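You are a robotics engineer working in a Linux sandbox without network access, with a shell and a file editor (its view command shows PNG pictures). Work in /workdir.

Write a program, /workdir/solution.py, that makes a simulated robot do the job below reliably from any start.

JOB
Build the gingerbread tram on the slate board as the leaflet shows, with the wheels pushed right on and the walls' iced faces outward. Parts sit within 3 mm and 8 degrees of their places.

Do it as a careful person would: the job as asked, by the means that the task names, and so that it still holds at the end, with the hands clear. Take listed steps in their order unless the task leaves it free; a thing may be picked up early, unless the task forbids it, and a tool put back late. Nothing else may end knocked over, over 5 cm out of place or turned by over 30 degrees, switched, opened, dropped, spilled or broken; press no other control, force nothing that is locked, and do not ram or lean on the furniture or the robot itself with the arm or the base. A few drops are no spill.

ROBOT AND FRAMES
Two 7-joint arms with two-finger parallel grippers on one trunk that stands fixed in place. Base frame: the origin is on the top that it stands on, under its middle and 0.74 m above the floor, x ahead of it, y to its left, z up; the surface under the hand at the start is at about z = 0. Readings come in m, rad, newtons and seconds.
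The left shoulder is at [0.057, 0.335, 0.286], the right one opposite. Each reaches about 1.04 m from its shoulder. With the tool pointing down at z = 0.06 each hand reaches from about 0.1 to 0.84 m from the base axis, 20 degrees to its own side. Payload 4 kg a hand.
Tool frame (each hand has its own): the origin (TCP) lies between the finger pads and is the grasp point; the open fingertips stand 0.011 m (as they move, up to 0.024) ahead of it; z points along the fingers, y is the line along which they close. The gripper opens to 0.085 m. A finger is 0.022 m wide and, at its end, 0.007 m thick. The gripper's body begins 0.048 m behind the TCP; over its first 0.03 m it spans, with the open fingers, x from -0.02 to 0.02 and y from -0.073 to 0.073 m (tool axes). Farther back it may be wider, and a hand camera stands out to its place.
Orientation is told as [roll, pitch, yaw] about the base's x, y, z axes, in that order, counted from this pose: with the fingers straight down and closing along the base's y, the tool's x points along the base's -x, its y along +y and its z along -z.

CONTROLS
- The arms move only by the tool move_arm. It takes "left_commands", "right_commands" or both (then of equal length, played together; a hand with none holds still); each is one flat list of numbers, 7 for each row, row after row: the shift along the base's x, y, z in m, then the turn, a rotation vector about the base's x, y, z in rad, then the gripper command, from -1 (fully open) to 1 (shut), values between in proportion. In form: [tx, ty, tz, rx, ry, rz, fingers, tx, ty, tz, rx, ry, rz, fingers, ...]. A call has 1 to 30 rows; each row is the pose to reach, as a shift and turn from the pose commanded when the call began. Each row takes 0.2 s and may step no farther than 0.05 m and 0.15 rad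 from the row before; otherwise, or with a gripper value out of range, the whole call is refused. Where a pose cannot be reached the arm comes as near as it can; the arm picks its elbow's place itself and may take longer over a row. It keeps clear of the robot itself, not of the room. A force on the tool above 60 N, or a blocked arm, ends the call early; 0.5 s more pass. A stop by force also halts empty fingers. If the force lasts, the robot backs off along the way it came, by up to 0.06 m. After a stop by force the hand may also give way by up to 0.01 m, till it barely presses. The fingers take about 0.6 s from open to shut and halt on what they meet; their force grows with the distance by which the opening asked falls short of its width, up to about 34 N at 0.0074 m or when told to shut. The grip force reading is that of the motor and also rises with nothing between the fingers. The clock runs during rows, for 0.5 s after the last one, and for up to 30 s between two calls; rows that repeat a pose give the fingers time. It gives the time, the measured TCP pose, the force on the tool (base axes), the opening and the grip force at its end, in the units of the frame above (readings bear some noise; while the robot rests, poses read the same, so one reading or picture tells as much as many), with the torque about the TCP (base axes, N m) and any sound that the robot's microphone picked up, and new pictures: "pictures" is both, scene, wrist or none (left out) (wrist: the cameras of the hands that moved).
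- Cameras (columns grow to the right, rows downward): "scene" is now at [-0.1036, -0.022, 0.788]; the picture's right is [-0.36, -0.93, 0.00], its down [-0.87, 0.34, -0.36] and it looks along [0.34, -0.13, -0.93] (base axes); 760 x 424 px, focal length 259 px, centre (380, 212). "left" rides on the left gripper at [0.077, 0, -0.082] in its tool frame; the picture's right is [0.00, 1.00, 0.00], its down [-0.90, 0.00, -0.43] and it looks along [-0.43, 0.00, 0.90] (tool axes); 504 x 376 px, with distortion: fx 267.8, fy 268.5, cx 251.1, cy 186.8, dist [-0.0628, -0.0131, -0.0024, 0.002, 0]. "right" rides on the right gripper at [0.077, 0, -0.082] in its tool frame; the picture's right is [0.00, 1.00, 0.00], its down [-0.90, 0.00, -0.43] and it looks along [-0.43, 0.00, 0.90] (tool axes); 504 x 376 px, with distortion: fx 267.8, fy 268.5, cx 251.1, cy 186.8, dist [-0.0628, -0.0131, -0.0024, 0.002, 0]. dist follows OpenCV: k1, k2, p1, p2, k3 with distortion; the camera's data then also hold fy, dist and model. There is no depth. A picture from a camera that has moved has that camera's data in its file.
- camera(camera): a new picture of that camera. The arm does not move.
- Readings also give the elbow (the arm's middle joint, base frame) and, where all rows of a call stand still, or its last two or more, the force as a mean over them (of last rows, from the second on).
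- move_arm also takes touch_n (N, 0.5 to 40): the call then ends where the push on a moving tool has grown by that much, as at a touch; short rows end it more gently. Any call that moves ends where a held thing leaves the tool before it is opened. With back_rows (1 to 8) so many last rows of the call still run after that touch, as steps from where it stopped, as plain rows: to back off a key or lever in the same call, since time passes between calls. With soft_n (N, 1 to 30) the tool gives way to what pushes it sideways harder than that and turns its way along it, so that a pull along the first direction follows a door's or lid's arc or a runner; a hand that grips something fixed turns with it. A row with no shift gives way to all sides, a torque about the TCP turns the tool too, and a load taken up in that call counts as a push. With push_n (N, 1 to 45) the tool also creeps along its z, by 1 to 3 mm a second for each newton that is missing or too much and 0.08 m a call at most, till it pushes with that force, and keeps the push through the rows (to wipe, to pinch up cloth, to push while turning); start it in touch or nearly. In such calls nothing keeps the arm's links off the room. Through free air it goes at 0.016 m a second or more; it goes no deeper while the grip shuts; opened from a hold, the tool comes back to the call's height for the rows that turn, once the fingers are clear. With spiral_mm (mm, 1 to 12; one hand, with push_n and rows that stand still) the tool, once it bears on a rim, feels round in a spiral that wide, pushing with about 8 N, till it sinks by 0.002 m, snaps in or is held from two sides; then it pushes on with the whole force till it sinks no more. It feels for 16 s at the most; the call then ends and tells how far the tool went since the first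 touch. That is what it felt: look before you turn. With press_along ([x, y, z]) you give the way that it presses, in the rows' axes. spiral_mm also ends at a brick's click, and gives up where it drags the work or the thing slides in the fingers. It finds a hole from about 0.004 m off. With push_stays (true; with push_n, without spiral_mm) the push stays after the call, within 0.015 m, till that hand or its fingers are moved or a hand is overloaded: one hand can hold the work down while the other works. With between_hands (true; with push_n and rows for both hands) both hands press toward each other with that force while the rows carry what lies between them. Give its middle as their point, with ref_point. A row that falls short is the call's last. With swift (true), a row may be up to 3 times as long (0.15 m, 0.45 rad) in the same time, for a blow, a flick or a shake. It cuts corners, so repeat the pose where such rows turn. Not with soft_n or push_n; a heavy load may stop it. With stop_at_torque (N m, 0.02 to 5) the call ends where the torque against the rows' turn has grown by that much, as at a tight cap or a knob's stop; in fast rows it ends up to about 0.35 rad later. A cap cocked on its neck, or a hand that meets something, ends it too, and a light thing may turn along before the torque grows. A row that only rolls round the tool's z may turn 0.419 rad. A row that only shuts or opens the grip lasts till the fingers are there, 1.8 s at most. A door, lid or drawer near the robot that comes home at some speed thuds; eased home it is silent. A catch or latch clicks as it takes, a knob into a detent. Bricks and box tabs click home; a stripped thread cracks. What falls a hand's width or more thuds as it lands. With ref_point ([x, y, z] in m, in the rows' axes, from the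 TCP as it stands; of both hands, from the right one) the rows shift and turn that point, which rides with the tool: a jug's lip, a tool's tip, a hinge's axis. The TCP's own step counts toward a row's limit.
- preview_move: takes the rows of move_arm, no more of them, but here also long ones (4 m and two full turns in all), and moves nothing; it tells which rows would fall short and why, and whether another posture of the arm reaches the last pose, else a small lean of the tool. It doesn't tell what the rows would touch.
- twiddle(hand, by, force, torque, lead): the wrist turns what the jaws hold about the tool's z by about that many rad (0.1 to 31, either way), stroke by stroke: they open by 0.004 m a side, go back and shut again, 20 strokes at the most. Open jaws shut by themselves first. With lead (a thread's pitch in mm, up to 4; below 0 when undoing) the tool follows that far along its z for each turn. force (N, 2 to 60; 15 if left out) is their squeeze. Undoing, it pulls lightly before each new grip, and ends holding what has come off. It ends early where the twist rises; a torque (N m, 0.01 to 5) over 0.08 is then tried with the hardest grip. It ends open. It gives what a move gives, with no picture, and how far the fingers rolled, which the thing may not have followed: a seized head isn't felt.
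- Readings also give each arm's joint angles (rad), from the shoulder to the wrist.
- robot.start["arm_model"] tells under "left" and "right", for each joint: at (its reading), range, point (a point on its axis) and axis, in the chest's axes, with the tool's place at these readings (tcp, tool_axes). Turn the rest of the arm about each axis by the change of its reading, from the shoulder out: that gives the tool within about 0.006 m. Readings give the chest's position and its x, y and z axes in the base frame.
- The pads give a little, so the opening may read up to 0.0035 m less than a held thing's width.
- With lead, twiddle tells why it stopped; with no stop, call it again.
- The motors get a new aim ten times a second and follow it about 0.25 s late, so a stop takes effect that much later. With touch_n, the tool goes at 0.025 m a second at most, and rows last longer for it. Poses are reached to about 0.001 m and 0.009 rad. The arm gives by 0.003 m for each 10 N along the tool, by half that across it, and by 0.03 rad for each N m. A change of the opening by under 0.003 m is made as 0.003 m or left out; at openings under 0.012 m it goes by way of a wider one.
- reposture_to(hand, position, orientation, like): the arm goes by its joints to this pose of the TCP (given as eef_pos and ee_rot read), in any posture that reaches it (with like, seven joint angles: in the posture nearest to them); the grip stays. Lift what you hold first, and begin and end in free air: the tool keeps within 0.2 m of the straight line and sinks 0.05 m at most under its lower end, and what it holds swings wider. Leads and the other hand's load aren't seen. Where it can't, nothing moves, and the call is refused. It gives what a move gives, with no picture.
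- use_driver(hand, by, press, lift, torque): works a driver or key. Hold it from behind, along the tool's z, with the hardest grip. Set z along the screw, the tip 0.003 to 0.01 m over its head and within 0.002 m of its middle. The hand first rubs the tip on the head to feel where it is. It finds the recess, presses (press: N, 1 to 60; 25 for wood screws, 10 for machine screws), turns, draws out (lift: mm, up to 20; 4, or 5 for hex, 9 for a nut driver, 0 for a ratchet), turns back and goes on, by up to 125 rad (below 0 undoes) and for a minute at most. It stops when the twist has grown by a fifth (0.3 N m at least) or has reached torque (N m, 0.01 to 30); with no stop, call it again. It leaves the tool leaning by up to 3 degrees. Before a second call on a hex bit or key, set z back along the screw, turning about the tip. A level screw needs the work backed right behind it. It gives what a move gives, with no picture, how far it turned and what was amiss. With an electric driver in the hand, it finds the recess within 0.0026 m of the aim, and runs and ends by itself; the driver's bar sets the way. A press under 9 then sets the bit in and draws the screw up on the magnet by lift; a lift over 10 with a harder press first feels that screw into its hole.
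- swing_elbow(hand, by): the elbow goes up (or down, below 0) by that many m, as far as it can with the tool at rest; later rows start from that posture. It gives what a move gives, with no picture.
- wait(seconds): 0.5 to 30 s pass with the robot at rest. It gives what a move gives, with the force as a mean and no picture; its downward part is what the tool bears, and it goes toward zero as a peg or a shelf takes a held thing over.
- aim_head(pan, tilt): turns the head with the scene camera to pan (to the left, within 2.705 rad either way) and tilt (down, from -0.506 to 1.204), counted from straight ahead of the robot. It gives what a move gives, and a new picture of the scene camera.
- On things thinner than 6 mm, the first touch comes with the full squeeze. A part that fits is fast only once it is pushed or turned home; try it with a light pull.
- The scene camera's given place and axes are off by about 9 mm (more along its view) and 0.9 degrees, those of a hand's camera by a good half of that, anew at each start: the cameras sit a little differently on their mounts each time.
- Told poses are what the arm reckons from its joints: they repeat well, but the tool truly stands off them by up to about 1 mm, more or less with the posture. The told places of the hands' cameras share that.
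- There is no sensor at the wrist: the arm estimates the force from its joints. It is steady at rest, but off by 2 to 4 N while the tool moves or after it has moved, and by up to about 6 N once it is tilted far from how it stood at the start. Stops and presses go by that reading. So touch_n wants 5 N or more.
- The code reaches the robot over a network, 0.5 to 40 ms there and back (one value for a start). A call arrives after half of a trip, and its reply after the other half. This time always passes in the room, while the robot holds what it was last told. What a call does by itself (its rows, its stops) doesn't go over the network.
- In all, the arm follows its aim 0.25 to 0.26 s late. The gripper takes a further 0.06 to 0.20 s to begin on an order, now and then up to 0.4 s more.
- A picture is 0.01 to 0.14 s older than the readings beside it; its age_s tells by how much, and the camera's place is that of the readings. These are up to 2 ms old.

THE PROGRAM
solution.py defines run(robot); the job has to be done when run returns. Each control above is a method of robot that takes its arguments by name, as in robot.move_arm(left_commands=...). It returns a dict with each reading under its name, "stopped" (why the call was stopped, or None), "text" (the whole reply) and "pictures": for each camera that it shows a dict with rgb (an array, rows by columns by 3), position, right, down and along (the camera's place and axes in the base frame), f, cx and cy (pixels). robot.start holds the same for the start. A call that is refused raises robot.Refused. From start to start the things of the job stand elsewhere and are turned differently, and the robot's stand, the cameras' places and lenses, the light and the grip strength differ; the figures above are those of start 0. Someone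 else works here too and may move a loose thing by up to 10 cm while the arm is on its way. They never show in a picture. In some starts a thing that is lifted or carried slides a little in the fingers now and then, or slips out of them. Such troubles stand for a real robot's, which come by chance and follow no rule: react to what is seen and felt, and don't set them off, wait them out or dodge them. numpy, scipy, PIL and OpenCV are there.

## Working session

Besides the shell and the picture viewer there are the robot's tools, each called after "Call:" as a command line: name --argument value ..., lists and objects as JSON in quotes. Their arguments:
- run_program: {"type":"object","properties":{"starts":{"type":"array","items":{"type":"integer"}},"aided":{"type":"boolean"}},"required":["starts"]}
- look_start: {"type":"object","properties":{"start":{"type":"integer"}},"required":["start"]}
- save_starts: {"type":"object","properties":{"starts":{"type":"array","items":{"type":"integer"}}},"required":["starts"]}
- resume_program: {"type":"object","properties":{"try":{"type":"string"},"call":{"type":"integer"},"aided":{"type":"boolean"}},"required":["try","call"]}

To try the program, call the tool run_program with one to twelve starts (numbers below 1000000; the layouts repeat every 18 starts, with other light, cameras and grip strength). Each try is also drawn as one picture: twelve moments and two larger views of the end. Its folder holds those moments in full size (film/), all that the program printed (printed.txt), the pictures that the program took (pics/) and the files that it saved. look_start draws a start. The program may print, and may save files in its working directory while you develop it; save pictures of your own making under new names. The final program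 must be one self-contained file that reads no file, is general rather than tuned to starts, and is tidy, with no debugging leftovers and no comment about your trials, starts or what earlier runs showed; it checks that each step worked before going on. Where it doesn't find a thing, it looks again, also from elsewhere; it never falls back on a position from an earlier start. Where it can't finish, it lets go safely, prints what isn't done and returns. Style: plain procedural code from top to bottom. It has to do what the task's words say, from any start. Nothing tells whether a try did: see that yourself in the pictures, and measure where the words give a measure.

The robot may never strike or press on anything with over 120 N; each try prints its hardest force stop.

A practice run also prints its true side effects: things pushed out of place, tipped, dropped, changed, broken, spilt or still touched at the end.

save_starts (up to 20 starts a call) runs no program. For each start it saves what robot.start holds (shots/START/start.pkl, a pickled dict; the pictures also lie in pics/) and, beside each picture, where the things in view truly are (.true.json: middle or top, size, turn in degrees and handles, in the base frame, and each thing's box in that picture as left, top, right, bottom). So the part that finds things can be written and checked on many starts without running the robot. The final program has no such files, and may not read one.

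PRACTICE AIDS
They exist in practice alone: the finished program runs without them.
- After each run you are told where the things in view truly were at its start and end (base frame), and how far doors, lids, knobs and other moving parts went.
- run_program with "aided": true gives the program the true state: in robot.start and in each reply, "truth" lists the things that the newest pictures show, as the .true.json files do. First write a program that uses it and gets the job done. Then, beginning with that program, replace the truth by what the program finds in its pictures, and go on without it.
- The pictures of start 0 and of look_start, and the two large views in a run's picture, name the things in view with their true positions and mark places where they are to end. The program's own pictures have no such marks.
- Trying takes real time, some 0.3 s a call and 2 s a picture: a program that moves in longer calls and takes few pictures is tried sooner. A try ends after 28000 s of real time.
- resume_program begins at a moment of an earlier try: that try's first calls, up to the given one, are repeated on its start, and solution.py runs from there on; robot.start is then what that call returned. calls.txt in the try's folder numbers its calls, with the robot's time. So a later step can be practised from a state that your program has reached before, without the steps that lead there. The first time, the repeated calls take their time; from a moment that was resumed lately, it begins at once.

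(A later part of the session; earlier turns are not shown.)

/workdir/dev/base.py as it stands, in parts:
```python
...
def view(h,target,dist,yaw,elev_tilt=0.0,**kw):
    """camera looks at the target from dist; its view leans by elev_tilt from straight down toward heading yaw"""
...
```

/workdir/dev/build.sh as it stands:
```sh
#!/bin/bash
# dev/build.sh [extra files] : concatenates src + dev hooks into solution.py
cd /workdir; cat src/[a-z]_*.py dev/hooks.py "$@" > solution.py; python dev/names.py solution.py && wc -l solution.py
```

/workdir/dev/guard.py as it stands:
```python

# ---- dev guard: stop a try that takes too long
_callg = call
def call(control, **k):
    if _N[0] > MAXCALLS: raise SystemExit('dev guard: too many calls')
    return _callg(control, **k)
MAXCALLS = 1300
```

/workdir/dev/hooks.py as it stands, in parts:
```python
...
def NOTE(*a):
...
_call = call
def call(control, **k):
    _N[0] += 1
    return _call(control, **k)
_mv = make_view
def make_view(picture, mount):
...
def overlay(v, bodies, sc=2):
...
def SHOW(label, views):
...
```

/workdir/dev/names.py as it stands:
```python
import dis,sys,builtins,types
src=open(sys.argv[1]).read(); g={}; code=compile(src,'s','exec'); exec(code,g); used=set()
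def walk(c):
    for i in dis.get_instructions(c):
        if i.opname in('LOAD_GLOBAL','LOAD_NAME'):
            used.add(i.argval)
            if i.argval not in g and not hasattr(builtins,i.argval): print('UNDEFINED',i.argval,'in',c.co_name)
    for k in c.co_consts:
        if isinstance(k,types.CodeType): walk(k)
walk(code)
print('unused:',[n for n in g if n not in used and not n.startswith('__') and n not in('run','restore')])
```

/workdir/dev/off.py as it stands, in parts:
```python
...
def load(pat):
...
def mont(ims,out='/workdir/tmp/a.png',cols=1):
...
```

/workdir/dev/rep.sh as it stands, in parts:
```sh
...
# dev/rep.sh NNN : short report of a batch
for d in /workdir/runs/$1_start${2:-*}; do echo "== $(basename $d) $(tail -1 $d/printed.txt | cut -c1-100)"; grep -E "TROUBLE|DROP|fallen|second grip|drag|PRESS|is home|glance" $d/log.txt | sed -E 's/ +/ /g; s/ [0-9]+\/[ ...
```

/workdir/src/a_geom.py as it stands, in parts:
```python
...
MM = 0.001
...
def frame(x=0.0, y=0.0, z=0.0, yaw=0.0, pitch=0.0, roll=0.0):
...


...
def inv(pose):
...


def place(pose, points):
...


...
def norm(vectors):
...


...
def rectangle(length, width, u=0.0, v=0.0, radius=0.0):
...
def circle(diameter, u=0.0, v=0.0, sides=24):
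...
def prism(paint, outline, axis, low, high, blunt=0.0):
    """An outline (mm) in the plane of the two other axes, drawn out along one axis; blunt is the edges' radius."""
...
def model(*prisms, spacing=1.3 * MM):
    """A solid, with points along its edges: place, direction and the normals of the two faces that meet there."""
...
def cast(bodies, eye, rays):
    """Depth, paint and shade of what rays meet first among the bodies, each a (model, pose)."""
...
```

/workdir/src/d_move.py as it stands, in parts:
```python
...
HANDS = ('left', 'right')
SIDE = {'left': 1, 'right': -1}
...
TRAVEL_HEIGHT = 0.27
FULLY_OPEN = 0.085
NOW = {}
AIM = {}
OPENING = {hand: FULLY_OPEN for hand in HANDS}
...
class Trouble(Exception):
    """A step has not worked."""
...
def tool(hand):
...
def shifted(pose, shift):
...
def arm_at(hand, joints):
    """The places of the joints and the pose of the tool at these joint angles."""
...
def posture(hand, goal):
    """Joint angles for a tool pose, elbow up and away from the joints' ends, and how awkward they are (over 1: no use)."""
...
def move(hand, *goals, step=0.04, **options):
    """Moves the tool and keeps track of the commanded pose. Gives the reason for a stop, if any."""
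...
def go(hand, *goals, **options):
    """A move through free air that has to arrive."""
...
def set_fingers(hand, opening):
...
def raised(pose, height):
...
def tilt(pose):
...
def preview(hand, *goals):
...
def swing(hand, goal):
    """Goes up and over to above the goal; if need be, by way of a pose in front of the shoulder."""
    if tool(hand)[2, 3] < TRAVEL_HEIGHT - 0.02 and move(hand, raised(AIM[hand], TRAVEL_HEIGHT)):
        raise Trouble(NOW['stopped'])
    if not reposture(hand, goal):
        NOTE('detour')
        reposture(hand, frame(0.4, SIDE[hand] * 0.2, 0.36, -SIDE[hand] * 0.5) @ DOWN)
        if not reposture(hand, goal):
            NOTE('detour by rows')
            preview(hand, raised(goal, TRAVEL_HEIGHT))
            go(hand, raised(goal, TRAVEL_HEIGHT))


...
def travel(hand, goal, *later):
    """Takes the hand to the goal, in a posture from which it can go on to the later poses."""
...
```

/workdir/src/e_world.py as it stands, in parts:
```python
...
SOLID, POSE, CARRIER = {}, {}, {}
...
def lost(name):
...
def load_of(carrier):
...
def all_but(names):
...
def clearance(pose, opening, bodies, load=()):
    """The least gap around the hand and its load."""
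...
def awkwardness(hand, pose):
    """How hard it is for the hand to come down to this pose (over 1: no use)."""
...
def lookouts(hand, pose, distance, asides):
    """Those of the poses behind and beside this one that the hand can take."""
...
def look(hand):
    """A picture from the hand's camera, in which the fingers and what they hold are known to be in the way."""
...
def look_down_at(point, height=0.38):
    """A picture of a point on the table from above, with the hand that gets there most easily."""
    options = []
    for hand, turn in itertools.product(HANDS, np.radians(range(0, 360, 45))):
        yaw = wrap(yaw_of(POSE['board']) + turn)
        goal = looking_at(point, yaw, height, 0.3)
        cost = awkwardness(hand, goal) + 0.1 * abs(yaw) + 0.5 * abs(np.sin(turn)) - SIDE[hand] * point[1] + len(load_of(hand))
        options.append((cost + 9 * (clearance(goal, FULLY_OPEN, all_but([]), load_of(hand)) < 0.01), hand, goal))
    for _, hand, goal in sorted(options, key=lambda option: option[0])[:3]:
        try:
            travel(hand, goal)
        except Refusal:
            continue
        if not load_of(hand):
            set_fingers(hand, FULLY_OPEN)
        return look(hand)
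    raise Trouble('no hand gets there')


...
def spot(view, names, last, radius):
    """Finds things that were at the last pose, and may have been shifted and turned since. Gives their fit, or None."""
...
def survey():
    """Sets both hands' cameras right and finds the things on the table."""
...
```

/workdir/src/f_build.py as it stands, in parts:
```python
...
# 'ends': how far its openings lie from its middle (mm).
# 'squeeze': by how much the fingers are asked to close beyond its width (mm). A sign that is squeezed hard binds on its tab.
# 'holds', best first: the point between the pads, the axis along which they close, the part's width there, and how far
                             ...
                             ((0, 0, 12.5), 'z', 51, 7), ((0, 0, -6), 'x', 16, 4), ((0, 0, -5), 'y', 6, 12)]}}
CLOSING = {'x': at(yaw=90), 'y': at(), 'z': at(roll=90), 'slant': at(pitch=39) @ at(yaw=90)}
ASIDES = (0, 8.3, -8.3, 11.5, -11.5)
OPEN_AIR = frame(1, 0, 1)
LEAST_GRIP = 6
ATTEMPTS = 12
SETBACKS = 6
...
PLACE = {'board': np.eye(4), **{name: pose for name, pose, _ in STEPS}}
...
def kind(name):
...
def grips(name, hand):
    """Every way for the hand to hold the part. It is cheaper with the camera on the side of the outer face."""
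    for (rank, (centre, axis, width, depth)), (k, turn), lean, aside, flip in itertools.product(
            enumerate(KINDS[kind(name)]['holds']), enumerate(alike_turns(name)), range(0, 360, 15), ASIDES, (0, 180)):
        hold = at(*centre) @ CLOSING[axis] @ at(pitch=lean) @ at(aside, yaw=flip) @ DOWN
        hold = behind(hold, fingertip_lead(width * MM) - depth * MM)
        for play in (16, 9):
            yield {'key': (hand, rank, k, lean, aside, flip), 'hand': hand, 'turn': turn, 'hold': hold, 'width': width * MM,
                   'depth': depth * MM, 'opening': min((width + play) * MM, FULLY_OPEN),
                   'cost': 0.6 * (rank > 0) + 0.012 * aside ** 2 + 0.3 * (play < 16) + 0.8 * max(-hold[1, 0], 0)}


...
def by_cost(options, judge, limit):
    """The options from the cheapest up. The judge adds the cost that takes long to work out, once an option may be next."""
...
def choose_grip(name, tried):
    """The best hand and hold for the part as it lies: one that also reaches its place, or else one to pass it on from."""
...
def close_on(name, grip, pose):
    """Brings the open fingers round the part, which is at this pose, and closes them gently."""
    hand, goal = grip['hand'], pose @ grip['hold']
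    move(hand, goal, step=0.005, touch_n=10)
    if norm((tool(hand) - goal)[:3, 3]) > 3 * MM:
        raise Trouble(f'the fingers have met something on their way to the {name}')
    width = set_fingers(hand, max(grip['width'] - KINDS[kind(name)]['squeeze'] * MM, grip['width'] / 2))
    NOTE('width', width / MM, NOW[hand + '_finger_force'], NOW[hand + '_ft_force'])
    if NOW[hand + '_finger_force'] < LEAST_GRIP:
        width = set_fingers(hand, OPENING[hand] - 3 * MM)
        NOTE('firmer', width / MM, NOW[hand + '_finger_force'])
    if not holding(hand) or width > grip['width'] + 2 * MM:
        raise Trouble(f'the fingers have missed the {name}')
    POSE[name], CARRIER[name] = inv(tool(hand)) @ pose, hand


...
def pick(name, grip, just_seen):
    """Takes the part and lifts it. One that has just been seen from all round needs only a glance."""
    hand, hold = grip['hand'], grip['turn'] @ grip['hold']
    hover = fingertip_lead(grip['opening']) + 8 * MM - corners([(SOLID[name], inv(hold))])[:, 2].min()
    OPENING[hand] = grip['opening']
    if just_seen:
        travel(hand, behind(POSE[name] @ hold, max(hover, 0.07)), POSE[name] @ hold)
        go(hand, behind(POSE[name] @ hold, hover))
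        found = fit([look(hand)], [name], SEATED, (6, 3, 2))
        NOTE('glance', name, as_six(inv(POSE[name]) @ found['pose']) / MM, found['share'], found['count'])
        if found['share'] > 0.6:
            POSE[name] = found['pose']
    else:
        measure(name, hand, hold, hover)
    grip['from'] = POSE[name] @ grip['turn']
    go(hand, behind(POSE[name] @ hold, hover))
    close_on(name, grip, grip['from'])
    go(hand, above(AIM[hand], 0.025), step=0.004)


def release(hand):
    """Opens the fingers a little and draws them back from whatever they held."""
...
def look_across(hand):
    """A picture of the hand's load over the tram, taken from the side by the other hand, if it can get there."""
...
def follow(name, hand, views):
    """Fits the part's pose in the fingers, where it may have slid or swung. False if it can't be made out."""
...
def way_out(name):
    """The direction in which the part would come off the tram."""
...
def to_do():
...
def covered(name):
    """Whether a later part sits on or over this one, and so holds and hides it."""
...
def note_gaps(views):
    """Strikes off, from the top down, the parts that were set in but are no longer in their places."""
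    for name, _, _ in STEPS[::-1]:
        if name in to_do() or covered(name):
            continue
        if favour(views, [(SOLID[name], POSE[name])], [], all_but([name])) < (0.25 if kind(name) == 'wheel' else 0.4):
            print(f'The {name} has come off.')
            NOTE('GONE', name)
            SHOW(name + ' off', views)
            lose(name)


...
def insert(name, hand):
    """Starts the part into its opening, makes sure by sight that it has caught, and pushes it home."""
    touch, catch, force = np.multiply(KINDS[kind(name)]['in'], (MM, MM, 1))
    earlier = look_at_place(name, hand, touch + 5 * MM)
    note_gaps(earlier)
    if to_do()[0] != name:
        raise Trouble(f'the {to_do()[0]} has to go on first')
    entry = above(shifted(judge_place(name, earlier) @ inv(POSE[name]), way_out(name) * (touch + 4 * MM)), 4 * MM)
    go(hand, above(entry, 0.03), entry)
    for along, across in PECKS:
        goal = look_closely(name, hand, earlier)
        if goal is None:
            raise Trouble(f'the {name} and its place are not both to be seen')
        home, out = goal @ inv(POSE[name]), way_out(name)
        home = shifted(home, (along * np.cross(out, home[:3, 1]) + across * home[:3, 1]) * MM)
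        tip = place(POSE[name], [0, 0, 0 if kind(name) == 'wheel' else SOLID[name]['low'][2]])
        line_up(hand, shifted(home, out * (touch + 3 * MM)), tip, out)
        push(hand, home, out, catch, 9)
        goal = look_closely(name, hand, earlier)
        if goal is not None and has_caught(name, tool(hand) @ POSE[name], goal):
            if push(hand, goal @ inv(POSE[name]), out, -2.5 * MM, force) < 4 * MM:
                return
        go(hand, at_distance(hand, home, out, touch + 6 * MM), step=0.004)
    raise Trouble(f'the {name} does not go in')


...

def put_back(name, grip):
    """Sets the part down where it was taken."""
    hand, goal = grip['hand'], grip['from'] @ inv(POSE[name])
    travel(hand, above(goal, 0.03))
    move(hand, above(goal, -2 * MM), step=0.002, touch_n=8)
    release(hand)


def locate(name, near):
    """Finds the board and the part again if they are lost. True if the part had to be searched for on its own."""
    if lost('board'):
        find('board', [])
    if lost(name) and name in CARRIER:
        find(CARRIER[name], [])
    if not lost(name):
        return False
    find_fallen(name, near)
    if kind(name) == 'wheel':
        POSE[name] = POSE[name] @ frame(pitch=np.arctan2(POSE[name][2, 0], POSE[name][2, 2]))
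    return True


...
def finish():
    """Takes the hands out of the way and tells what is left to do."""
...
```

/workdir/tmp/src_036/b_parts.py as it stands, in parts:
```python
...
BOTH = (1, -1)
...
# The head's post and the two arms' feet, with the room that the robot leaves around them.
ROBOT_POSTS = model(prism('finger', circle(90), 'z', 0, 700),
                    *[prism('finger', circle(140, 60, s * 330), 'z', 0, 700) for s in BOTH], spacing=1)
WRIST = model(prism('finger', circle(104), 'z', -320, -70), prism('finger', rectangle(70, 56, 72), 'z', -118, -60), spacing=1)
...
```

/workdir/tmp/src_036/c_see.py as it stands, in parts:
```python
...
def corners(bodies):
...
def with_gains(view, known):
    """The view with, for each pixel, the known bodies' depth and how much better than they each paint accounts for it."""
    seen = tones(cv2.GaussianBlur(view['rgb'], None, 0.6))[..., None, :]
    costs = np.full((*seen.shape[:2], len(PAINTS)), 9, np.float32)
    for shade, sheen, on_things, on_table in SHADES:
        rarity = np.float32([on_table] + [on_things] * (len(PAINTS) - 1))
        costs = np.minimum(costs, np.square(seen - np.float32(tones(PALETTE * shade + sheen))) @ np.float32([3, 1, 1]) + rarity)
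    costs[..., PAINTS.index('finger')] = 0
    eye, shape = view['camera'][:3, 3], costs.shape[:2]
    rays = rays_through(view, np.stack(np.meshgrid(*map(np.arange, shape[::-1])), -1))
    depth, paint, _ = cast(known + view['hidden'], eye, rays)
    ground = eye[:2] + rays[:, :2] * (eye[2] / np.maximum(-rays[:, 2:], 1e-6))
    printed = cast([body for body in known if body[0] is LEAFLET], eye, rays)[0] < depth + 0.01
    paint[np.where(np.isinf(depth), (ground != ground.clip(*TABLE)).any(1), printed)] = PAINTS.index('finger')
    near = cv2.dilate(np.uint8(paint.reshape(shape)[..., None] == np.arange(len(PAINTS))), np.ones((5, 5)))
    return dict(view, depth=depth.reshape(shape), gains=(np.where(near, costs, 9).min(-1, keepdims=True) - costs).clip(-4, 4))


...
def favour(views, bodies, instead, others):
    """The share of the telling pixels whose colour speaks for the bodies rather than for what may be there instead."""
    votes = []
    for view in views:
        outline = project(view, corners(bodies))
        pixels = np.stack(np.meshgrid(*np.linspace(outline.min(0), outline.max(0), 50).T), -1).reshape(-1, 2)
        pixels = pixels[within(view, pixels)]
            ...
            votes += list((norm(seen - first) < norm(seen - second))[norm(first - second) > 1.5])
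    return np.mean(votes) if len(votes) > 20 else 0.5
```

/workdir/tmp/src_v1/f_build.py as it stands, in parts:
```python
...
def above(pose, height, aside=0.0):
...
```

```bash
cd /workdir && python - <<'E'
import re
def sub(p,old,new,n=1):
    s=open(p).read(); assert s.count(old)>=1,(p,old); open(p,'w').write(s.replace(old,new) if n==0 else s.replace(old,new,n))
sub('src/b_parts.py',"""ROBOT_POSTS = model(prism('finger', circle(90), 'z', 0, 700),
""","""ROBOT_POSTS = model(prism('finger', circle(96), 'z', 0, 700), prism('finger', rectangle(190, 62, -20), 'z', 80, 112),
                    prism('finger', [(0, 100), (-45, 100), (-170, 800), (-100, 800)], 'y', -28, 28),
""")
sub('src/c_see.py',"""    depth, paint, _ = cast(known + view['hidden'], eye, rays)
""","""    depth, paint, _ = cast([*known, *view['hidden'], (ROBOT_POSTS, np.eye(4))], eye, rays)
""")
sub('src/c_see.py','''    """The share of the telling pixels whose colour speaks for the bodies rather than for what may be there instead."""
    votes = []
''','''    """The share of the telling pixels that speak for the bodies, not for what may be there instead; a half if they are few."""
    votes = [True, False] * 40
''')
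sub('src/c_see.py',"    return np.mean(votes) if len(votes) > 20 else 0.5\n","    return np.mean(votes)\n")
sub('src/e_world.py',"""        options.append((cost + 9 * (clearance(goal, FULLY_OPEN, all_but([]), load_of(hand)) < 0.01), hand, goal))
""","""        if clearance(goal, FULLY_OPEN, all_but([]), load_of(hand)) > 0.008:
            options.append((cost, hand, goal))
""")
f='src/f_build.py'
sub(f,"""        if name in to_do() or covered(name):
            continue
        if favour(views, [(SOLID[name], POSE[name])], [], all_but([name])) < (0.25 if kind(name) == 'wheel' else 0.4):
""","""        if name not in to_do() and not covered(name) and favour(views, [(SOLID[name], POSE[name])], [], all_but([name])) < 0.3:
""")
s=open(f).read()
old=s[s.index("# 'squeeze': by how"):s.index("CLOSING = ")]
new='''# 'holds', best first: the point between the pads, the axis along which they close, the part's width there, how far the
# fingertips may go beyond the point, and by how much they squeeze (mm). The signs and the roof's raised middle are soft:
# a firm grip would dent them and narrow their slots.
KINDS = {
    'wheel': {'in': (15, 7, 11), 'ends': 0, 'holds': [((0, 0, 0), 'x', 28, 7, 5), ((0, 0, 8), 'y', 11, 10, 5)]},
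    'floor': {'in': (13, 7.5, 14), 'ends': 32,
              'holds': [*[((x, 0, 5), 'y', 54, 8, 5) for x in (0, 45, -45)], ((0, 20, 5), 'z', 10, 6, 5)]},
    'end wall': {'in': (14, 6, 12), 'ends': 0,
                 'holds': [((0, 0, 44), 'x', 74, 7, 5), ((0, 0, 56), 'y', 6, 9, 3), ((0, 0, 0), 'y', 6, 9, 3),
                           *[((s * 26, 0, 30), 'z', 60, 7, 5) for s in BOTH]]},
    'side wall': {'in': (60, 22, 12), 'ends': 70,
                  'holds': [*[((x, 0, z), 'y', 6, 14, 3) for z in (53, 7) for x in (0, 40, -40)],
                            *[((x, 0, 30), 'z', 60, 7, 5) for x in (20, -20, 58, -58)]]},
    'roof': {'in': (16, 8, 12), 'ends': 70,
             'holds': [*[((x, 0, 6), 'y', 56, 8, 5) for x in (0, 45, -45)], ((0, 0, 13), 'y', 30, 6, 2.5), ((0, 22, 3), 'z', 6, 6, 3)]},
    'sign': {'in': (10, 2, 11), 'ends': 0,
             'holds': [((0, 0, 9), axis, width, 8, 3) for axis, width in (('x', 34), ('y', 15), ('z', 18))]},
    'pantograph': {'in': (13, 5, 11), 'ends': 0,
                   'holds': [((0, 0, 24), 'y', 6, 10, 3), ((0, 0, 19), 'slant', 39, 7, 5), ((0, 0, 19), 'x', 50, 7, 5),
                             ((0, 0, 12.5), 'z', 51, 7, 5), ((0, 0, -6), 'x', 16, 4, 5), ((0, 0, -5), 'y', 6, 12, 3)]}}
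'''
sub(f,old,new)
sub(f,"for (rank, (centre, axis, width, depth)), (k, turn)","for (rank, (centre, axis, width, depth, squeeze)), (k, turn)")
sub(f,"""'opening': min((width + play) * MM, FULLY_OPEN),
""","""'opening': min((width + play) * MM, FULLY_OPEN), 'closed': (width - squeeze) * MM,
""")
sub(f,"set_fingers(hand, max(grip['width'] - KINDS[kind(name)]['squeeze'] * MM, grip['width'] / 2))","set_fingers(hand, grip['closed'])")
sub(f,"    grip['from'] = POSE[name] @ grip['turn']\n","    grip['from'], grip['holder'] = POSE[name] @ grip['turn'], CARRIER.get(name)\n")
sub(f,"""        home, out = goal @ inv(POSE[name]), way_out(name)
        home = shifted""","""        home, out = goal @ inv(POSE[name]), way_out(name)
        NOTE('finger room', clearance(home, NOW[hand + '_grip_width'], all_but([])) / MM)
        if clearance(home, NOW[hand + '_grip_width'], all_but([])) < -3 * MM:
            raise Trouble(f'the {name} has shifted so far in the fingers that they are in its way')
        home = shifted""")
s=open(f).read()
old=s[s.index("def put_back("):s.index("def locate(")]
new='''def free_spots(name, hand, pose):
    """Poses like this one for the part that the hand holds, on the bare table and with room all round, best first."""
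    def judge(option):
        return dict(option, cost=option['cost'] + awkwardness(hand, option['pose'] @ inv(POSE[name])))

    box = corners([(SOLID[name], pose)])
    lying = frame(*-box[:, :2].mean(0), -box[:, 2].min()) @ pose
    taken = KDTree(np.vstack([place(own, solid['edges'][:, 0]) for solid, own in [*all_but([]), (ROBOT_POSTS, np.eye(4))]])[:, :2])
    options = [{'pose': frame(x, y, 0, yaw) @ lying, 'cost': norm([x - 0.3, y - SIDE[hand] * 0.15])}
               for x, y in itertools.product(np.arange(0.1, 0.5, 0.03), np.arange(-0.5, 0.5, 0.03))
               if taken.query((x, y))[0] > norm(np.ptp(box[:, :2], axis=0)) / 2 + 0.05 for yaw in np.radians(range(0, 360, 90))]
    return (option['pose'] for option in by_cost(options, judge, 1.5))


def put_back(name, grip):
    """Sets the part down where it was taken or, if the arm cannot get there as it holds the part, on a free spot."""
    hand = grip['hand']
    for pose in itertools.chain([grip['from']], itertools.islice(free_spots(name, hand, grip['from']), 6)):
        goal = pose @ inv(POSE[name])
        try:
            travel(hand, above(goal, 0.03), goal)
            break
        except Refusal as refusal:
            print(f'No setting down there: {refusal}')
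    else:
        raise Trouble(f'there is nowhere to set the {name} down')
    move(hand, above(goal, -2 * MM), step=0.002, touch_n=8)
    release(hand)
    if pose is grip['from'] and grip.get('holder') and not lost(name):
        POSE[name], CARRIER[name] = pose, grip['holder']


'''
sub(f,old,new)
sub('dev/hooks.py',"""    return _call(control, **k)
""","""    try:
        r = _call(control, **k)
    except Refusal as e:
        NOTE('REFUSED', control, k.get('hand'), np.array(k.get('position', [])) / MM, np.array(k.get('like', [])), 'from', NOW.get(str(k.get('hand')) + '_joint angles'), str(e)[:300]); raise
    if r and ('limit' in r or 'block' in r): NOTE('FORCE', control, r[:80], [(tool(h)[:3, 3] / MM, NOW[h + '_ft_force']) for h in HANDS])
    return r
""")
E
cat > dev/x8.py <<'E'

# ---- harness: pick some parts and carry them over the board, then put them back
def run(robot):
    NOW.update(robot.start, robot=robot)
    AIM.update({hand: tool(hand) for hand in HANDS})
    survey()
    for name in ('roof', 'pantograph', 'sign 2'):
        try:
            grip = choose_grip(name, [])
            pick(name, grip, False)
            hand = grip['hand']
            home = POSE['board'] @ PLACE[name] @ inv(POSE[name])
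            poses = lookouts(hand, shifted(home, way_out(name) * 0.018), 0.05, (0.085, -0.085))
            try:
                travel(hand, *poses, home)
                views = [look(hand)] + look_across(hand); follow(name, hand, views); SHOW(name + ' place', views)
            except Trouble as t:
                NOTE('TROUBLE', name, t)
            if name == 'sign 2': grip['from'] = frame(0.02, 0.1) @ frame(*-grip['from'][:2, 3]) @ grip['from']
            put_back(name, grip)
            grip = choose_grip(name, [])
            pick(name, grip, False); put_back(name, grip)
        except Trouble as t:
            NOTE('TROUBLE', name, t)
    finish()
E
dev/build.sh dev/guard.py dev/x8.py
```

```text
unused: []
1909 solution.py
```

Call:
run_program --starts '[114,122]'

```text
start 114: the program ran to its end; ended at 342 s after 121 calls; force stops 0; side effects: none; picture: runs/047_start114/film.png
truly, at the start (base frame, m): slate board middle [0.29, -0.032, 0.03], turned -92.0 degrees; chocolate wheel middle [0.145, 0.211, 0.02], turned -80.0 degrees; chocolate wheel middle [0.194, 0.219, 0.02], turned -80.0 degrees; chocolate wheel middle [0.157, 0.142, 0.02], turned -80.0 degrees; chocolate wheel middle [0.206, 0.15, 0.02], turned -80.0 degrees; gingerbread floor middle [0.107, -0.106, 0.012], turned 8.0 degrees; gingerbread end wall middle [0.291, 0.352, 0.053], turned -86.0 degrees; gingerbread end wall middle [0.3, 0.232, 0.053], turned -86.0 degrees; gingerbread side wall middle [0.391, -0.275, 0.036], turned -84.0 degrees; gingerbread side wall middle [0.443, -0.27, 0.036], turned -84.0 degrees; gingerbread roof middle [0.269, -0.285, 0.01], turned -97.0 degrees; marzipan sign middle [0.04, 0.142, 0.009], turned -149.0 degrees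; marzipan sign middle [0.319, 0.142, 0.009], turned 72.0 degrees; chocolate pantograph middle [0.162, 0.317, 0.033], turned -66.0 degrees; leaflet middle [0.49, 0.087, 0.133], turned -94.0 degrees; biscuit holder middle [0.295, 0.292, 0.011], turned -86.0 degrees
truly, at the end (base frame, m): slate board middle [0.29, -0.032, 0.03], turned -92.0 degrees; chocolate wheel middle [0.145, 0.211, 0.02], turned -80.0 degrees; chocolate wheel middle [0.194, 0.219, 0.02], turned -80.0 degrees; chocolate wheel middle [0.157, 0.142, 0.02], turned -80.0 degrees; chocolate wheel middle [0.206, 0.15, 0.02], turned -80.0 degrees; gingerbread floor middle [0.107, -0.106, 0.012], turned 8.0 degrees; gingerbread end wall middle [0.291, 0.352, 0.053], turned -86.0 degrees; gingerbread end wall middle [0.3, 0.232, 0.053], turned -86.0 degrees; gingerbread side wall middle [0.391, -0.275, 0.036], turned -84.0 degrees; gingerbread side wall middle [0.443, -0.27, 0.036], turned -84.0 degrees; gingerbread roof middle [0.268, -0.288, 0.01], turned -100.0 degrees; marzipan sign middle [0.04, 0.142, 0.009], turned -149.0 degrees; marzipan sign middle [0.319, 0.142, 0.009], turned 72.0 degrees; chocolate pantograph middle [0.219, 0.293, 0.003], turned 170.0 degrees
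Not done: wheel 1, wheel 2, wheel 3, wheel 4, floor, end wall 1, end wall 2, side wall 1, side wall 2, roof, sign 1, sign 2, pantograph

start 122: the program ran to its end; ended at 409 s after 149 calls; force stops 0; side effects: none; picture: runs/047_start122/film.png
truly, at the start (base frame, m): slate board middle [0.301, 0.105, 0.03], turned -89.0 degrees; chocolate wheel middle [0.276, 0.364, 0.02], turned -99.0 degrees; chocolate wheel middle [0.326, 0.356, 0.02], turned -99.0 degrees; chocolate wheel middle [0.266, 0.294, 0.02], turned -99.0 degrees; chocolate wheel middle [0.315, 0.287, 0.02], turned -99.0 degrees; gingerbread floor middle [0.09, -0.174, 0.012], turned 164.0 degrees; gingerbread end wall middle [0.451, 0.306, 0.053], turned -100.0 degrees; gingerbread end wall middle [0.431, 0.187, 0.053], turned -100.0 degrees; gingerbread side wall middle [0.405, -0.206, 0.036], turned -106.0 degrees; gingerbread side wall middle [0.455, -0.22, 0.036], turned -106.0 degrees; gingerbread roof middle [0.282, -0.127, 0.01], turned -100.0 degrees; marzipan sign middle [0.169, 0.095, 0.009], turned 117.0 degrees; marzipan sign middle [0.402, -0.018, 0.009], turned 54.0 degrees; chocolate pantograph middle [0.255, 0.485, 0.033], turned -101.0 degrees; biscuit holder middle [0.441, 0.246, 0.011], turned -100.0 degrees; biscuit holder middle [0.296, 0.325, 0.006], turned -99.0 degrees
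truly, at the end (base frame, m): slate board middle [0.301, 0.105, 0.03], turned -89.0 degrees; chocolate wheel middle [0.276, 0.364, 0.02], turned -99.0 degrees; chocolate wheel middle [0.326, 0.356, 0.02], turned -99.0 degrees; chocolate wheel middle [0.266, 0.294, 0.02], turned -99.0 degrees; chocolate wheel middle [0.315, 0.287, 0.02], turned -99.0 degrees; gingerbread floor middle [0.09, -0.174, 0.012], turned 164.0 degrees; gingerbread end wall middle [0.451, 0.306, 0.053], turned -100.0 degrees; gingerbread end wall middle [0.431, 0.187, 0.053], turned -100.0 degrees; gingerbread side wall middle [0.405, -0.206, 0.036], turned -106.0 degrees; gingerbread side wall middle [0.455, -0.22, 0.036], turned -106.0 degrees; gingerbread roof middle [0.277, -0.128, 0.01], turned -104.0 degrees; marzipan sign middle [0.169, 0.095, 0.009], turned 117.0 degrees; marzipan sign middle [0.402, -0.018, 0.009], turned 54.0 degrees; chocolate pantograph middle [0.483, 0.071, 0.026], turned -10.0 degrees; biscuit holder middle [0.255, 0.485, 0.01], turned -101.0 degrees
No setting down there: the left arm cannot get there
Not done: wheel 1, wheel 2, wheel 3, wheel 4, floor, end wall 1, end wall 2, side wall 1, side wall 2, roof, sign 1, sign 2, pantograph
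```

```bash
cd /workdir && for s in 114 122; do echo == $s; sed -n '/grip roof/,$p' runs/047_start$s/log.txt | sed -E 's/ +/ /g' | cut -c1-420 | head -48; done
```

```text
== 114
[56 178/111] grip roof ('left', 0, 0, 0, 0, 0) 0.640 True [ 0. 0. 19.52]
[60 208/120] spot roof [ 1.6 0.88 0.47 -0.9 -0.31 -0.6 ] 0.974 723
[62 210/121] part roof [-0. 0.01 0.01 0.95 0.84 -0.05] 0.986 1434 z 0.574
[65 214/123] width 54.700 15.600 [-0.7, -1.0, 0.1]
[73 227/132] across [ 0.03 -0.01 -0.47 -0.84 -0.32 -0.46] 0.980 499
[73 227/133] held roof [ 0.35 0.14 0.5 0.64 -7.52 -2.43] 0.717 534 0.717 2
[78 239/140] TROUBLE roof stopped in row 5 (left hand): the held thing left the tool; the commanded pose is now the measured one
[78 239/147] grip pantograph ('right', 0, 1, 30, 0, 180) 2.444 True [ 6.99 0. 36.1 ]
[84 262/155] spot pantograph holder [ -0.42 0.25 0.08 -6.18 -0.58 -18.54] 0.946 227
[86 263/156] part pantograph [-0.22 -0.19 0.14 -5.56 2.18 -8.82] 0.905 152 z 0.431
[89 268/157] width 6.100 14.700 [1.2, -2.3, -0.6]
[92 272/160] REFUSED reposture_to right [376.11 -3.77 270. ] [1.03 0.73 0.11 1.17 0.22 1.69 0.57] from [0.972, 0.62, -0.501, 1.325, -0.016, 0.824, -2.482] it found no way there; nothing moved
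[92 272/160] detour
[94 277/164] REFUSED reposture_to right [376.11 -3.77 270. ] [1.03 0.73 0.11 1.17 0.22 1.69 0.57] from [1.215, 0.162, 1.026, 1.583, -0.143, 1.475, -2.824] it found no way there; nothing moved
[94 277/164] detour by rows
[95 277/164] preview right hand would fall short: row 9, 10, 11, 12, 13, 14, 15, 16, 17, 18 (row 9: joint 6, 7 at its end (1 is at the shoulder); short by 0.014 m and 0.122 rad; another posture of the arm reaches the last
[95 277/164] TROUBLE pantograph the right arm cannot get there
[101 289/176] grip pantograph ('right', 0, 0, 30, 0, 180) 2.439 True [ 6.99 0. 36.1 ]
[106 298/180] spot pantograph holder [ 0.75 0.53 -0.74 1.93 -1.37 11.6 ] 0.692 162
[106 298/180] shows pantograph holder 0.846
[108 299/181] part pantograph [-1.25 -0.63 0.42 4.24 -7.93 4.23] 0.247 41 z -0.179
[108 299/181] TROUBLE pantograph the pantograph is not as expected
[108 299/182] grip sign 2 ('left', 0, 0, 0, 0, 180) 0.432 True [ 0. 0. 26.92]
[114 323/190] spot sign 2 [-1.51 -2.29 1.08 -2.66 -1.02 -6.03] 0.943 50
[114 323/190] shows sign 2 0.858
[116 324/191] TROUBLE sign 2 the sign 2 has been moved
== 122
[55 177/102] grip roof ('left', 0, 0, 0, 0, 0) 0.442 True [ 0. 0. 20.02]
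[59 205/110] spot roof [-0.27 1.19 0.86 -1.74 2.52 -5.21] 0.997 757
[61 206/111] part roof [-0.01 -0. 0.01 -0.21 0.76 -0.07] 0.983 1476 z 0.451
[64 211/113] width 54.000 15.800 [0.9, 0.5, 0.2]
[72 224/122] across [ 0.52 -0.04 -0.14 -0.33 0.01 -0.14] 0.978 486
[72 224/123] held roof [-0.31 0.29 -0.02 4.22 -5.53 -0.09] 0.675 526 0.675 2
[80 242/133] grip roof ('right', 0, 0, 0, 0, 0) 0.134 True [ 0. 0. 19.02]
[86 259/140] spot roof [-0.64 -1.04 -1.91 10.52 -8.02 1.52] 0.995 750
[88 260/141] part roof [ 0.02 -0. -0.02 -4.92 0.3 -0.47] 0.915 1530 z -0.360
[91 265/143] width 54.000 14.900 [-0.4, 0.2, 3.4]
[96 272/148] TROUBLE roof stopped in row 7 (right hand): the held thing left the tool; the commanded pose is now the measured one
[96 272/154] grip pantograph ('left', 0, 1, 0, 0, 0) 0.928 True [ 0. 0. 37.97]
[102 290/160] spot pantograph holder [ -2.72 -1.64 0.81 -1.99 -3.73 -13.41] 0.957 242
[104 291/161] part pantograph [ 0.14 -0.21 -0.13 -5.57 -15.06 3.4 ] 0.945 172 z 0.296
[107 296/163] width 5.300 38.000 [0.5, -0.6, 0.5]
[115 310/173] across [ 0.09 0.01 -0.26 0.26 0.25 -0.99] 1.000 58
[115 310/173] SLID pantograph [ -0.06 0.48 1.18 -0.07 -145.23 0.15] 0.667 14 0.571 2
[118 316/178] REFUSED reposture_to left [253.9 484.06 270. ] [-1.47 0.78 -1.44 2.46 1.22 1.01 -2.24] from [0.239, -0.017, -0.702, 2.0, -0.01, 1.157, 0.62] it found no way there; nothing moved
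[118 316/178] detour
[120 326/185] REFUSED reposture_to left [253.9 484.06 270. ] [-1.47 0.78 -1.44 2.46 1.22 1.01 -2.24] from [1.222, 0.168, 1.037, 1.581, -0.145, 1.477, -2.817] it found no way there; nothing moved
[120 326/185] detour by rows
[123 329/187] preview left hand would fall short: row 3, 4 (row 3: joint 4 at its end (1 is at the shoulder); short by 0.026 m and 0.0 rad; no clear posture reaches the last pose from here; it does with the tool turned by 
[129 352/204] grip pantograph ('right', 0, 0, 0, 0, 0) 0.243 True [ 0. 0. 37.97]
[135 379/214] spot pantograph [ -4.8 -2.43 -7.47 -6.92 0.98 -20.1 ] 0.859 85
[137 380/215] TROUBLE pantograph the pantograph has been moved
[137 380/216] grip sign 2 ('right', 0, 1, 0, 0, 180) 0.220 True [ 0. 0. 23.92]
[142 396/221] spot sign 2 [ 0.17 -0.15 0.73 3.27 1.54 -2.74] 1.000 57
[142 396/221] shows sign 2 0.869
[144 398/223] TROUBLE sign 2 the sign 2 has been moved
```

```bash
cd /workdir && export OMP_NUM_THREADS=1; python tmp/j5.py 047 roof 1; sed -n '72,82p;96,104p' runs/047_start114/calls.txt | tr '\n' ';'; echo; sed -n '90,98p' runs/047_start122/calls.txt | tr '\n' ';'; echo; grep -c "detour$" runs/04[56]_start*/log.txt | awk -F: '$2>0' | tr '\n' ' '; grep -c "detour by" runs/04[56]_start*/log.txt | awk -F: '$2>0' | tr '\n' ' '
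cat > tmp/j6.py <<'E'
exec(open('/workdir/dev/off.py').read())
ims=[]
vs=load('047_start114/s108_pantograph_unclear')
for v in vs: ims.append(overlay(v,all_but([]),1))
for s in ('114/s073','122/s072'):
    vs=load('047_start%s_roof_place'%s)
    for v in vs: ims.append(cv2.resize(np.ascontiguousarray(overlay(v,[],2)[100:476,250:754]),(504,376)))
mont(ims,cols=3)
E
python tmp/j6.py
```

```text
047_start114 54.700 15.600 pick 1.00(0.98) place 0.98(0.83)
047_start122 54.000 15.800 pick 1.00(0.98) pick2 0.98(0.98) place 0.96(0.91)
72 227.3 s reposture_to;73 227.3 s camera;74 232.5 s reposture_to;75 233.6 s move_arm;76 237.4 s reposture_to;77 237.4 s preview_move;78 238.9 s move_arm;79 248.1 s move_arm;80 254.3 s reposture_to;81 260.1 s reposture_to;82 260.1 s preview_move;96 283.1 s move_arm;97 285.9 s move_arm;98 287.1 s move_arm;99 288.6 s move_arm;100 294.9 s move_arm;101 296.0 s reposture_to;102 296.0 s preview_move;103 297.6 s move_arm;104 297.6 s camera;
90 263.4 s move_arm;91 265.2 s move_arm;92 267.3 s move_arm;93 269.2 s move_arm;94 270.4 s reposture_to;95 270.4 s preview_move;96 272.5 s move_arm;97 281.2 s move_arm;98 286.2 s reposture_to;
runs/045_start100/log.txt:3 runs/045_start108/log.txt:1 runs/046_start111/log.txt:1 runs/046_start112/log.txt:6 runs/046_start114/log.txt:9 runs/046_start118/log.txt:5 runs/045_start100/log.txt:3 runs/045_start108/log.txt:1 runs/046_start112/log.txt:6 runs/046_start114/log.txt:8 runs/046_start118/log.txt:4 
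```

View /workdir/tmp/a.png

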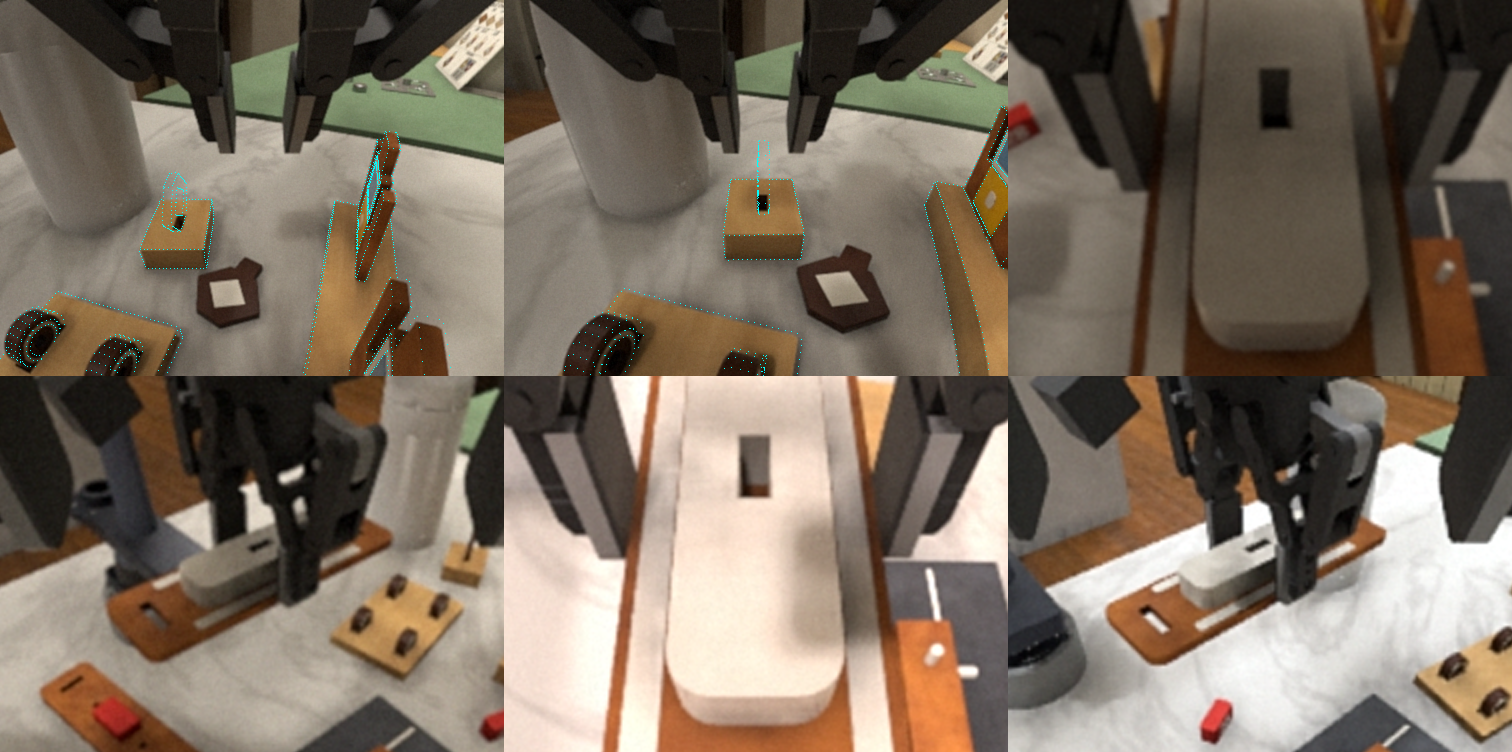

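```bash
cd /workdir; python - <<'E'
def sub(p,old,new,n=1):
    s=open(p).read(); assert s.count(old)>=1,(p,old); open(p,'w').write(s.replace(old,new,n))
f='src/f_build.py'
sub(f,"""[*[((x, 0, 6), 'y', 56, 8, 5) for x in (0, 45, -45)], ((0, 0, 13), 'y', 30, 6, 2.5), ((0, 22, 3), 'z', 6, 6, 3)]""",
      """[((0, 0, 13), 'y', 30, 6, 2), *[((s * 45, 0, 3), 'y', 56, 8, 3) for s in BOTH], ((0, 22, 3), 'z', 6, 6, 3)]""")
sub(f,"axis, width, 8, 3) for","axis, width, 8, 2.5) for")
sub(f,"""The signs and the roof's raised middle are soft:
# a firm grip would dent them and narrow their slots.""","""The signs and the roof are soft: a firm grip
# would dent them and narrow their slots.""")
sub(f,"LEAST_GRIP = 6\n","LEAST_GRIP, GENTLE_GRIP = 6.5, 8.5\n")
sub(f,"""    if NOW[hand + '_finger_force'] < LEAST_GRIP:
        width = set_fingers(hand, OPENING[hand] - 3 * MM)
""","""    if NOW[hand + '_finger_force'] < LEAST_GRIP:
        squeeze = max(width - OPENING[hand], MM) * GENTLE_GRIP / max(NOW[hand + '_finger_force'], 2.5)
        set_fingers(hand, width + 3 * MM)
        width = set_fingers(hand, width - squeeze)
""")
sub('src/d_move.py','''    """Goes up and over to above the goal; if need be, by way of a pose in front of the shoulder."""''',
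'''    """Goes up and over to above the goal; if need be, by way of a pose in front of the shoulder, and on in stages."""''')
sub('src/d_move.py',"""            preview(hand, raised(goal, TRAVEL_HEIGHT))
            go(hand, raised(goal, TRAVEL_HEIGHT))
""","""            stages = np.linspace(NOW[hand + '_joint angles'], posture(hand, goal)[0], 5)[1:-1]
            for stage in [*(arm_at(hand, joints)[1] for joints in stages), goal]:
                preview(hand, raised(stage, TRAVEL_HEIGHT))
                go(hand, raised(stage, TRAVEL_HEIGHT))
""")
E
dev/build.sh dev/guard.py; cat > tmp/k1.py <<'E'
exec(open('/workdir/dev/off.py').read())
vs=load('046_start114/s536_pantograph_trouble')
for q0 in ([0.972, 0.62, -0.501, 1.325, -0.016, 0.824, -2.482],[1.215, 0.162, 1.026, 1.583, -0.143, 1.475, -2.824]):
    for q in np.linspace(q0,[1.03,0.73,0.11,1.17,0.22,1.69,0.57],7):
        p,T=arm_at('right',q); print(T[:3,3]/MM,round(np.degrees(tilt(T))),'elbow',p[3]/MM,'cam',place(T,[0.077,0,-0.082])/MM)
    print()
print(POSE['leaflet'][:3,3])
E
python tmp/k1.py; grep -B3 -A3 "detour by" runs/046_start118/log.txt | cut -c1-200 | head -30
```

```text
unused: []
1888 solution.py
[164.63 309.03 270.05] 30 elbow [ 201.53 -133.67  630.01] cam [206.66 210.04 303.04]
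[212.2  266.12 237.08] 20 elbow [ 203.13 -126.55  625.17] cam [280.64 195.19 291.28]
[257.13 216.41 214.02] 10 elbow [ 204.62 -119.48  620.18] cam [338.05 187.42 286.59]
[297.66 161.8  201.81] 2 elbow [ 205.99 -112.47  615.05] cam [375.27 180.74 281.  ]
[332.16 104.57 200.83] 11 elbow [ 207.24 -105.52  609.79] cam [392.81 167.17 271.93]
[359.22  47.3  210.88] 21 elbow [208.38 -98.65 604.39] cam [393.77 140.69 263.2 ]
[377.81  -7.33 231.16] 31 elbow [209.4  -91.87 598.87] cam [382.51 100.53 262.74]

[ 399.76 -200.16  359.74] 0 elbow [  93.44 -264.42  700.14] cam [ 332.19 -237.33  441.63]
[ 401.72 -167.45  349.18] 7 elbow [ 109.16 -229.71  691.51] cam [ 374.67 -228.54  439.67]
[ 402.04 -133.92  333.44] 14 elbow [ 126.69 -196.96  679.39] cam [ 428.08 -185.54  429.93]
[ 400.15 -100.37  312.92] 19 elbow [ 145.77 -166.52  663.91] cam [ 467.21 -111.22  402.58]
[395.61 -67.63 288.33] 24 elbow [ 166.13 -138.69  645.21] cam [472.81 -24.06 357.58]
[388.17 -36.42 260.67] 28 elbow [ 187.45 -113.73  623.47] cam [440.49  52.32 305.85]
[377.81  -7.33 231.16] 31 elbow [209.4  -91.87 598.87] cam [382.51 100.53 262.74]

[0.4  0.09 0.  ]
[60 166/167]   spot floor [ 0.24 -1.1  -0.24 -0.04  0.3  23.12] 0.281 9
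[65 182/192] guess floor 0.475 [136.78 313.01]
[66 182/203] detour
[68 196/207] detour by rows
[69 196/207] preview left hand would fall short: row 4, 5 (row 4: the arm would meet the robot's body; short by 0.031 m and 0.017 rad; no clear posture reaches the last pose from here)
[71 203/210] detour
[73 209/212] detour by rows
[74 209/212] preview right hand would fall short: row 6, 7 (row 6: the arm would meet the other arm; short by 0.04 m and 0.052 rad; no clear posture reaches the last pose from here)
[76 215/215] detour
[78 221/218] detour by rows
[79 221/218] preview left hand would fall short: row 6, 7 (row 6: the arm would meet the robot's body; short by 0.051 m and 0.105 rad; no clear posture reaches the last pose from here)
[79 221/218] guess floor 0.473 [116.5  272.45]
[80 221/228] detour
[82 224/229] detour by rows
[83 224/229] preview left hand would fall short: row 6, 7 (row 6: the arm would meet the robot's body; short by 0.041 m and 0.087 rad; no clear posture reaches the last pose from here)
[88 243/237]   spot floor [ 8.33 -4.52  0.1  -0.    0.01 16.58] 0.052 13
[88 243/237] guess floor 0.466 [422.67 -23.32]
```

```bash
cd /workdir && ls && wc -l src/*.py dev/*.py && cat dev/build.sh && cat dev/guard.py && ls runs | tail -5
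```

```text
__pycache__
dev
pics
runs
shots
solution.py
src
start0
tmp
   280 src/a_geom.py
   104 src/b_parts.py
   223 src/c_see.py
   200 src/d_move.py
   330 src/e_world.py
   700 src/f_build.py
    13 dev/aided_survey.py
    39 dev/base.py
     7 dev/crop.py
    92 dev/dims.py
    73 dev/dv.py
    12 dev/dv2.py
    15 dev/fz.py
     7 dev/guard.py
    44 dev/hooks.py
    16 dev/mont.py
    11 dev/names.py
    22 dev/off.py
    50 dev/parts_param.py
    25 dev/x1.py
    17 dev/x2.py
    35 dev/x3.py
    15 dev/x4.py
    19 dev/x5.py
    28 dev/x6.py
    42 dev/x7.py
    25 dev/x8.py
  2444 total
#!/bin/bash
# dev/build.sh [extra files] : concatenates src + dev hooks into solution.py
cd /workdir; cat src/[a-z]_*.py dev/hooks.py "$@" > solution.py; python dev/names.py solution.py && wc -l solution.py

# ---- dev guard: stop a try that takes too long
_callg = call
def call(control, **k):
    if _N[0] > MAXCALLS: raise SystemExit('dev guard: too many calls')
    return _callg(control, **k)
MAXCALLS = 1300
046_start120
046_start121
046_start122
047_start114
047_start122
```

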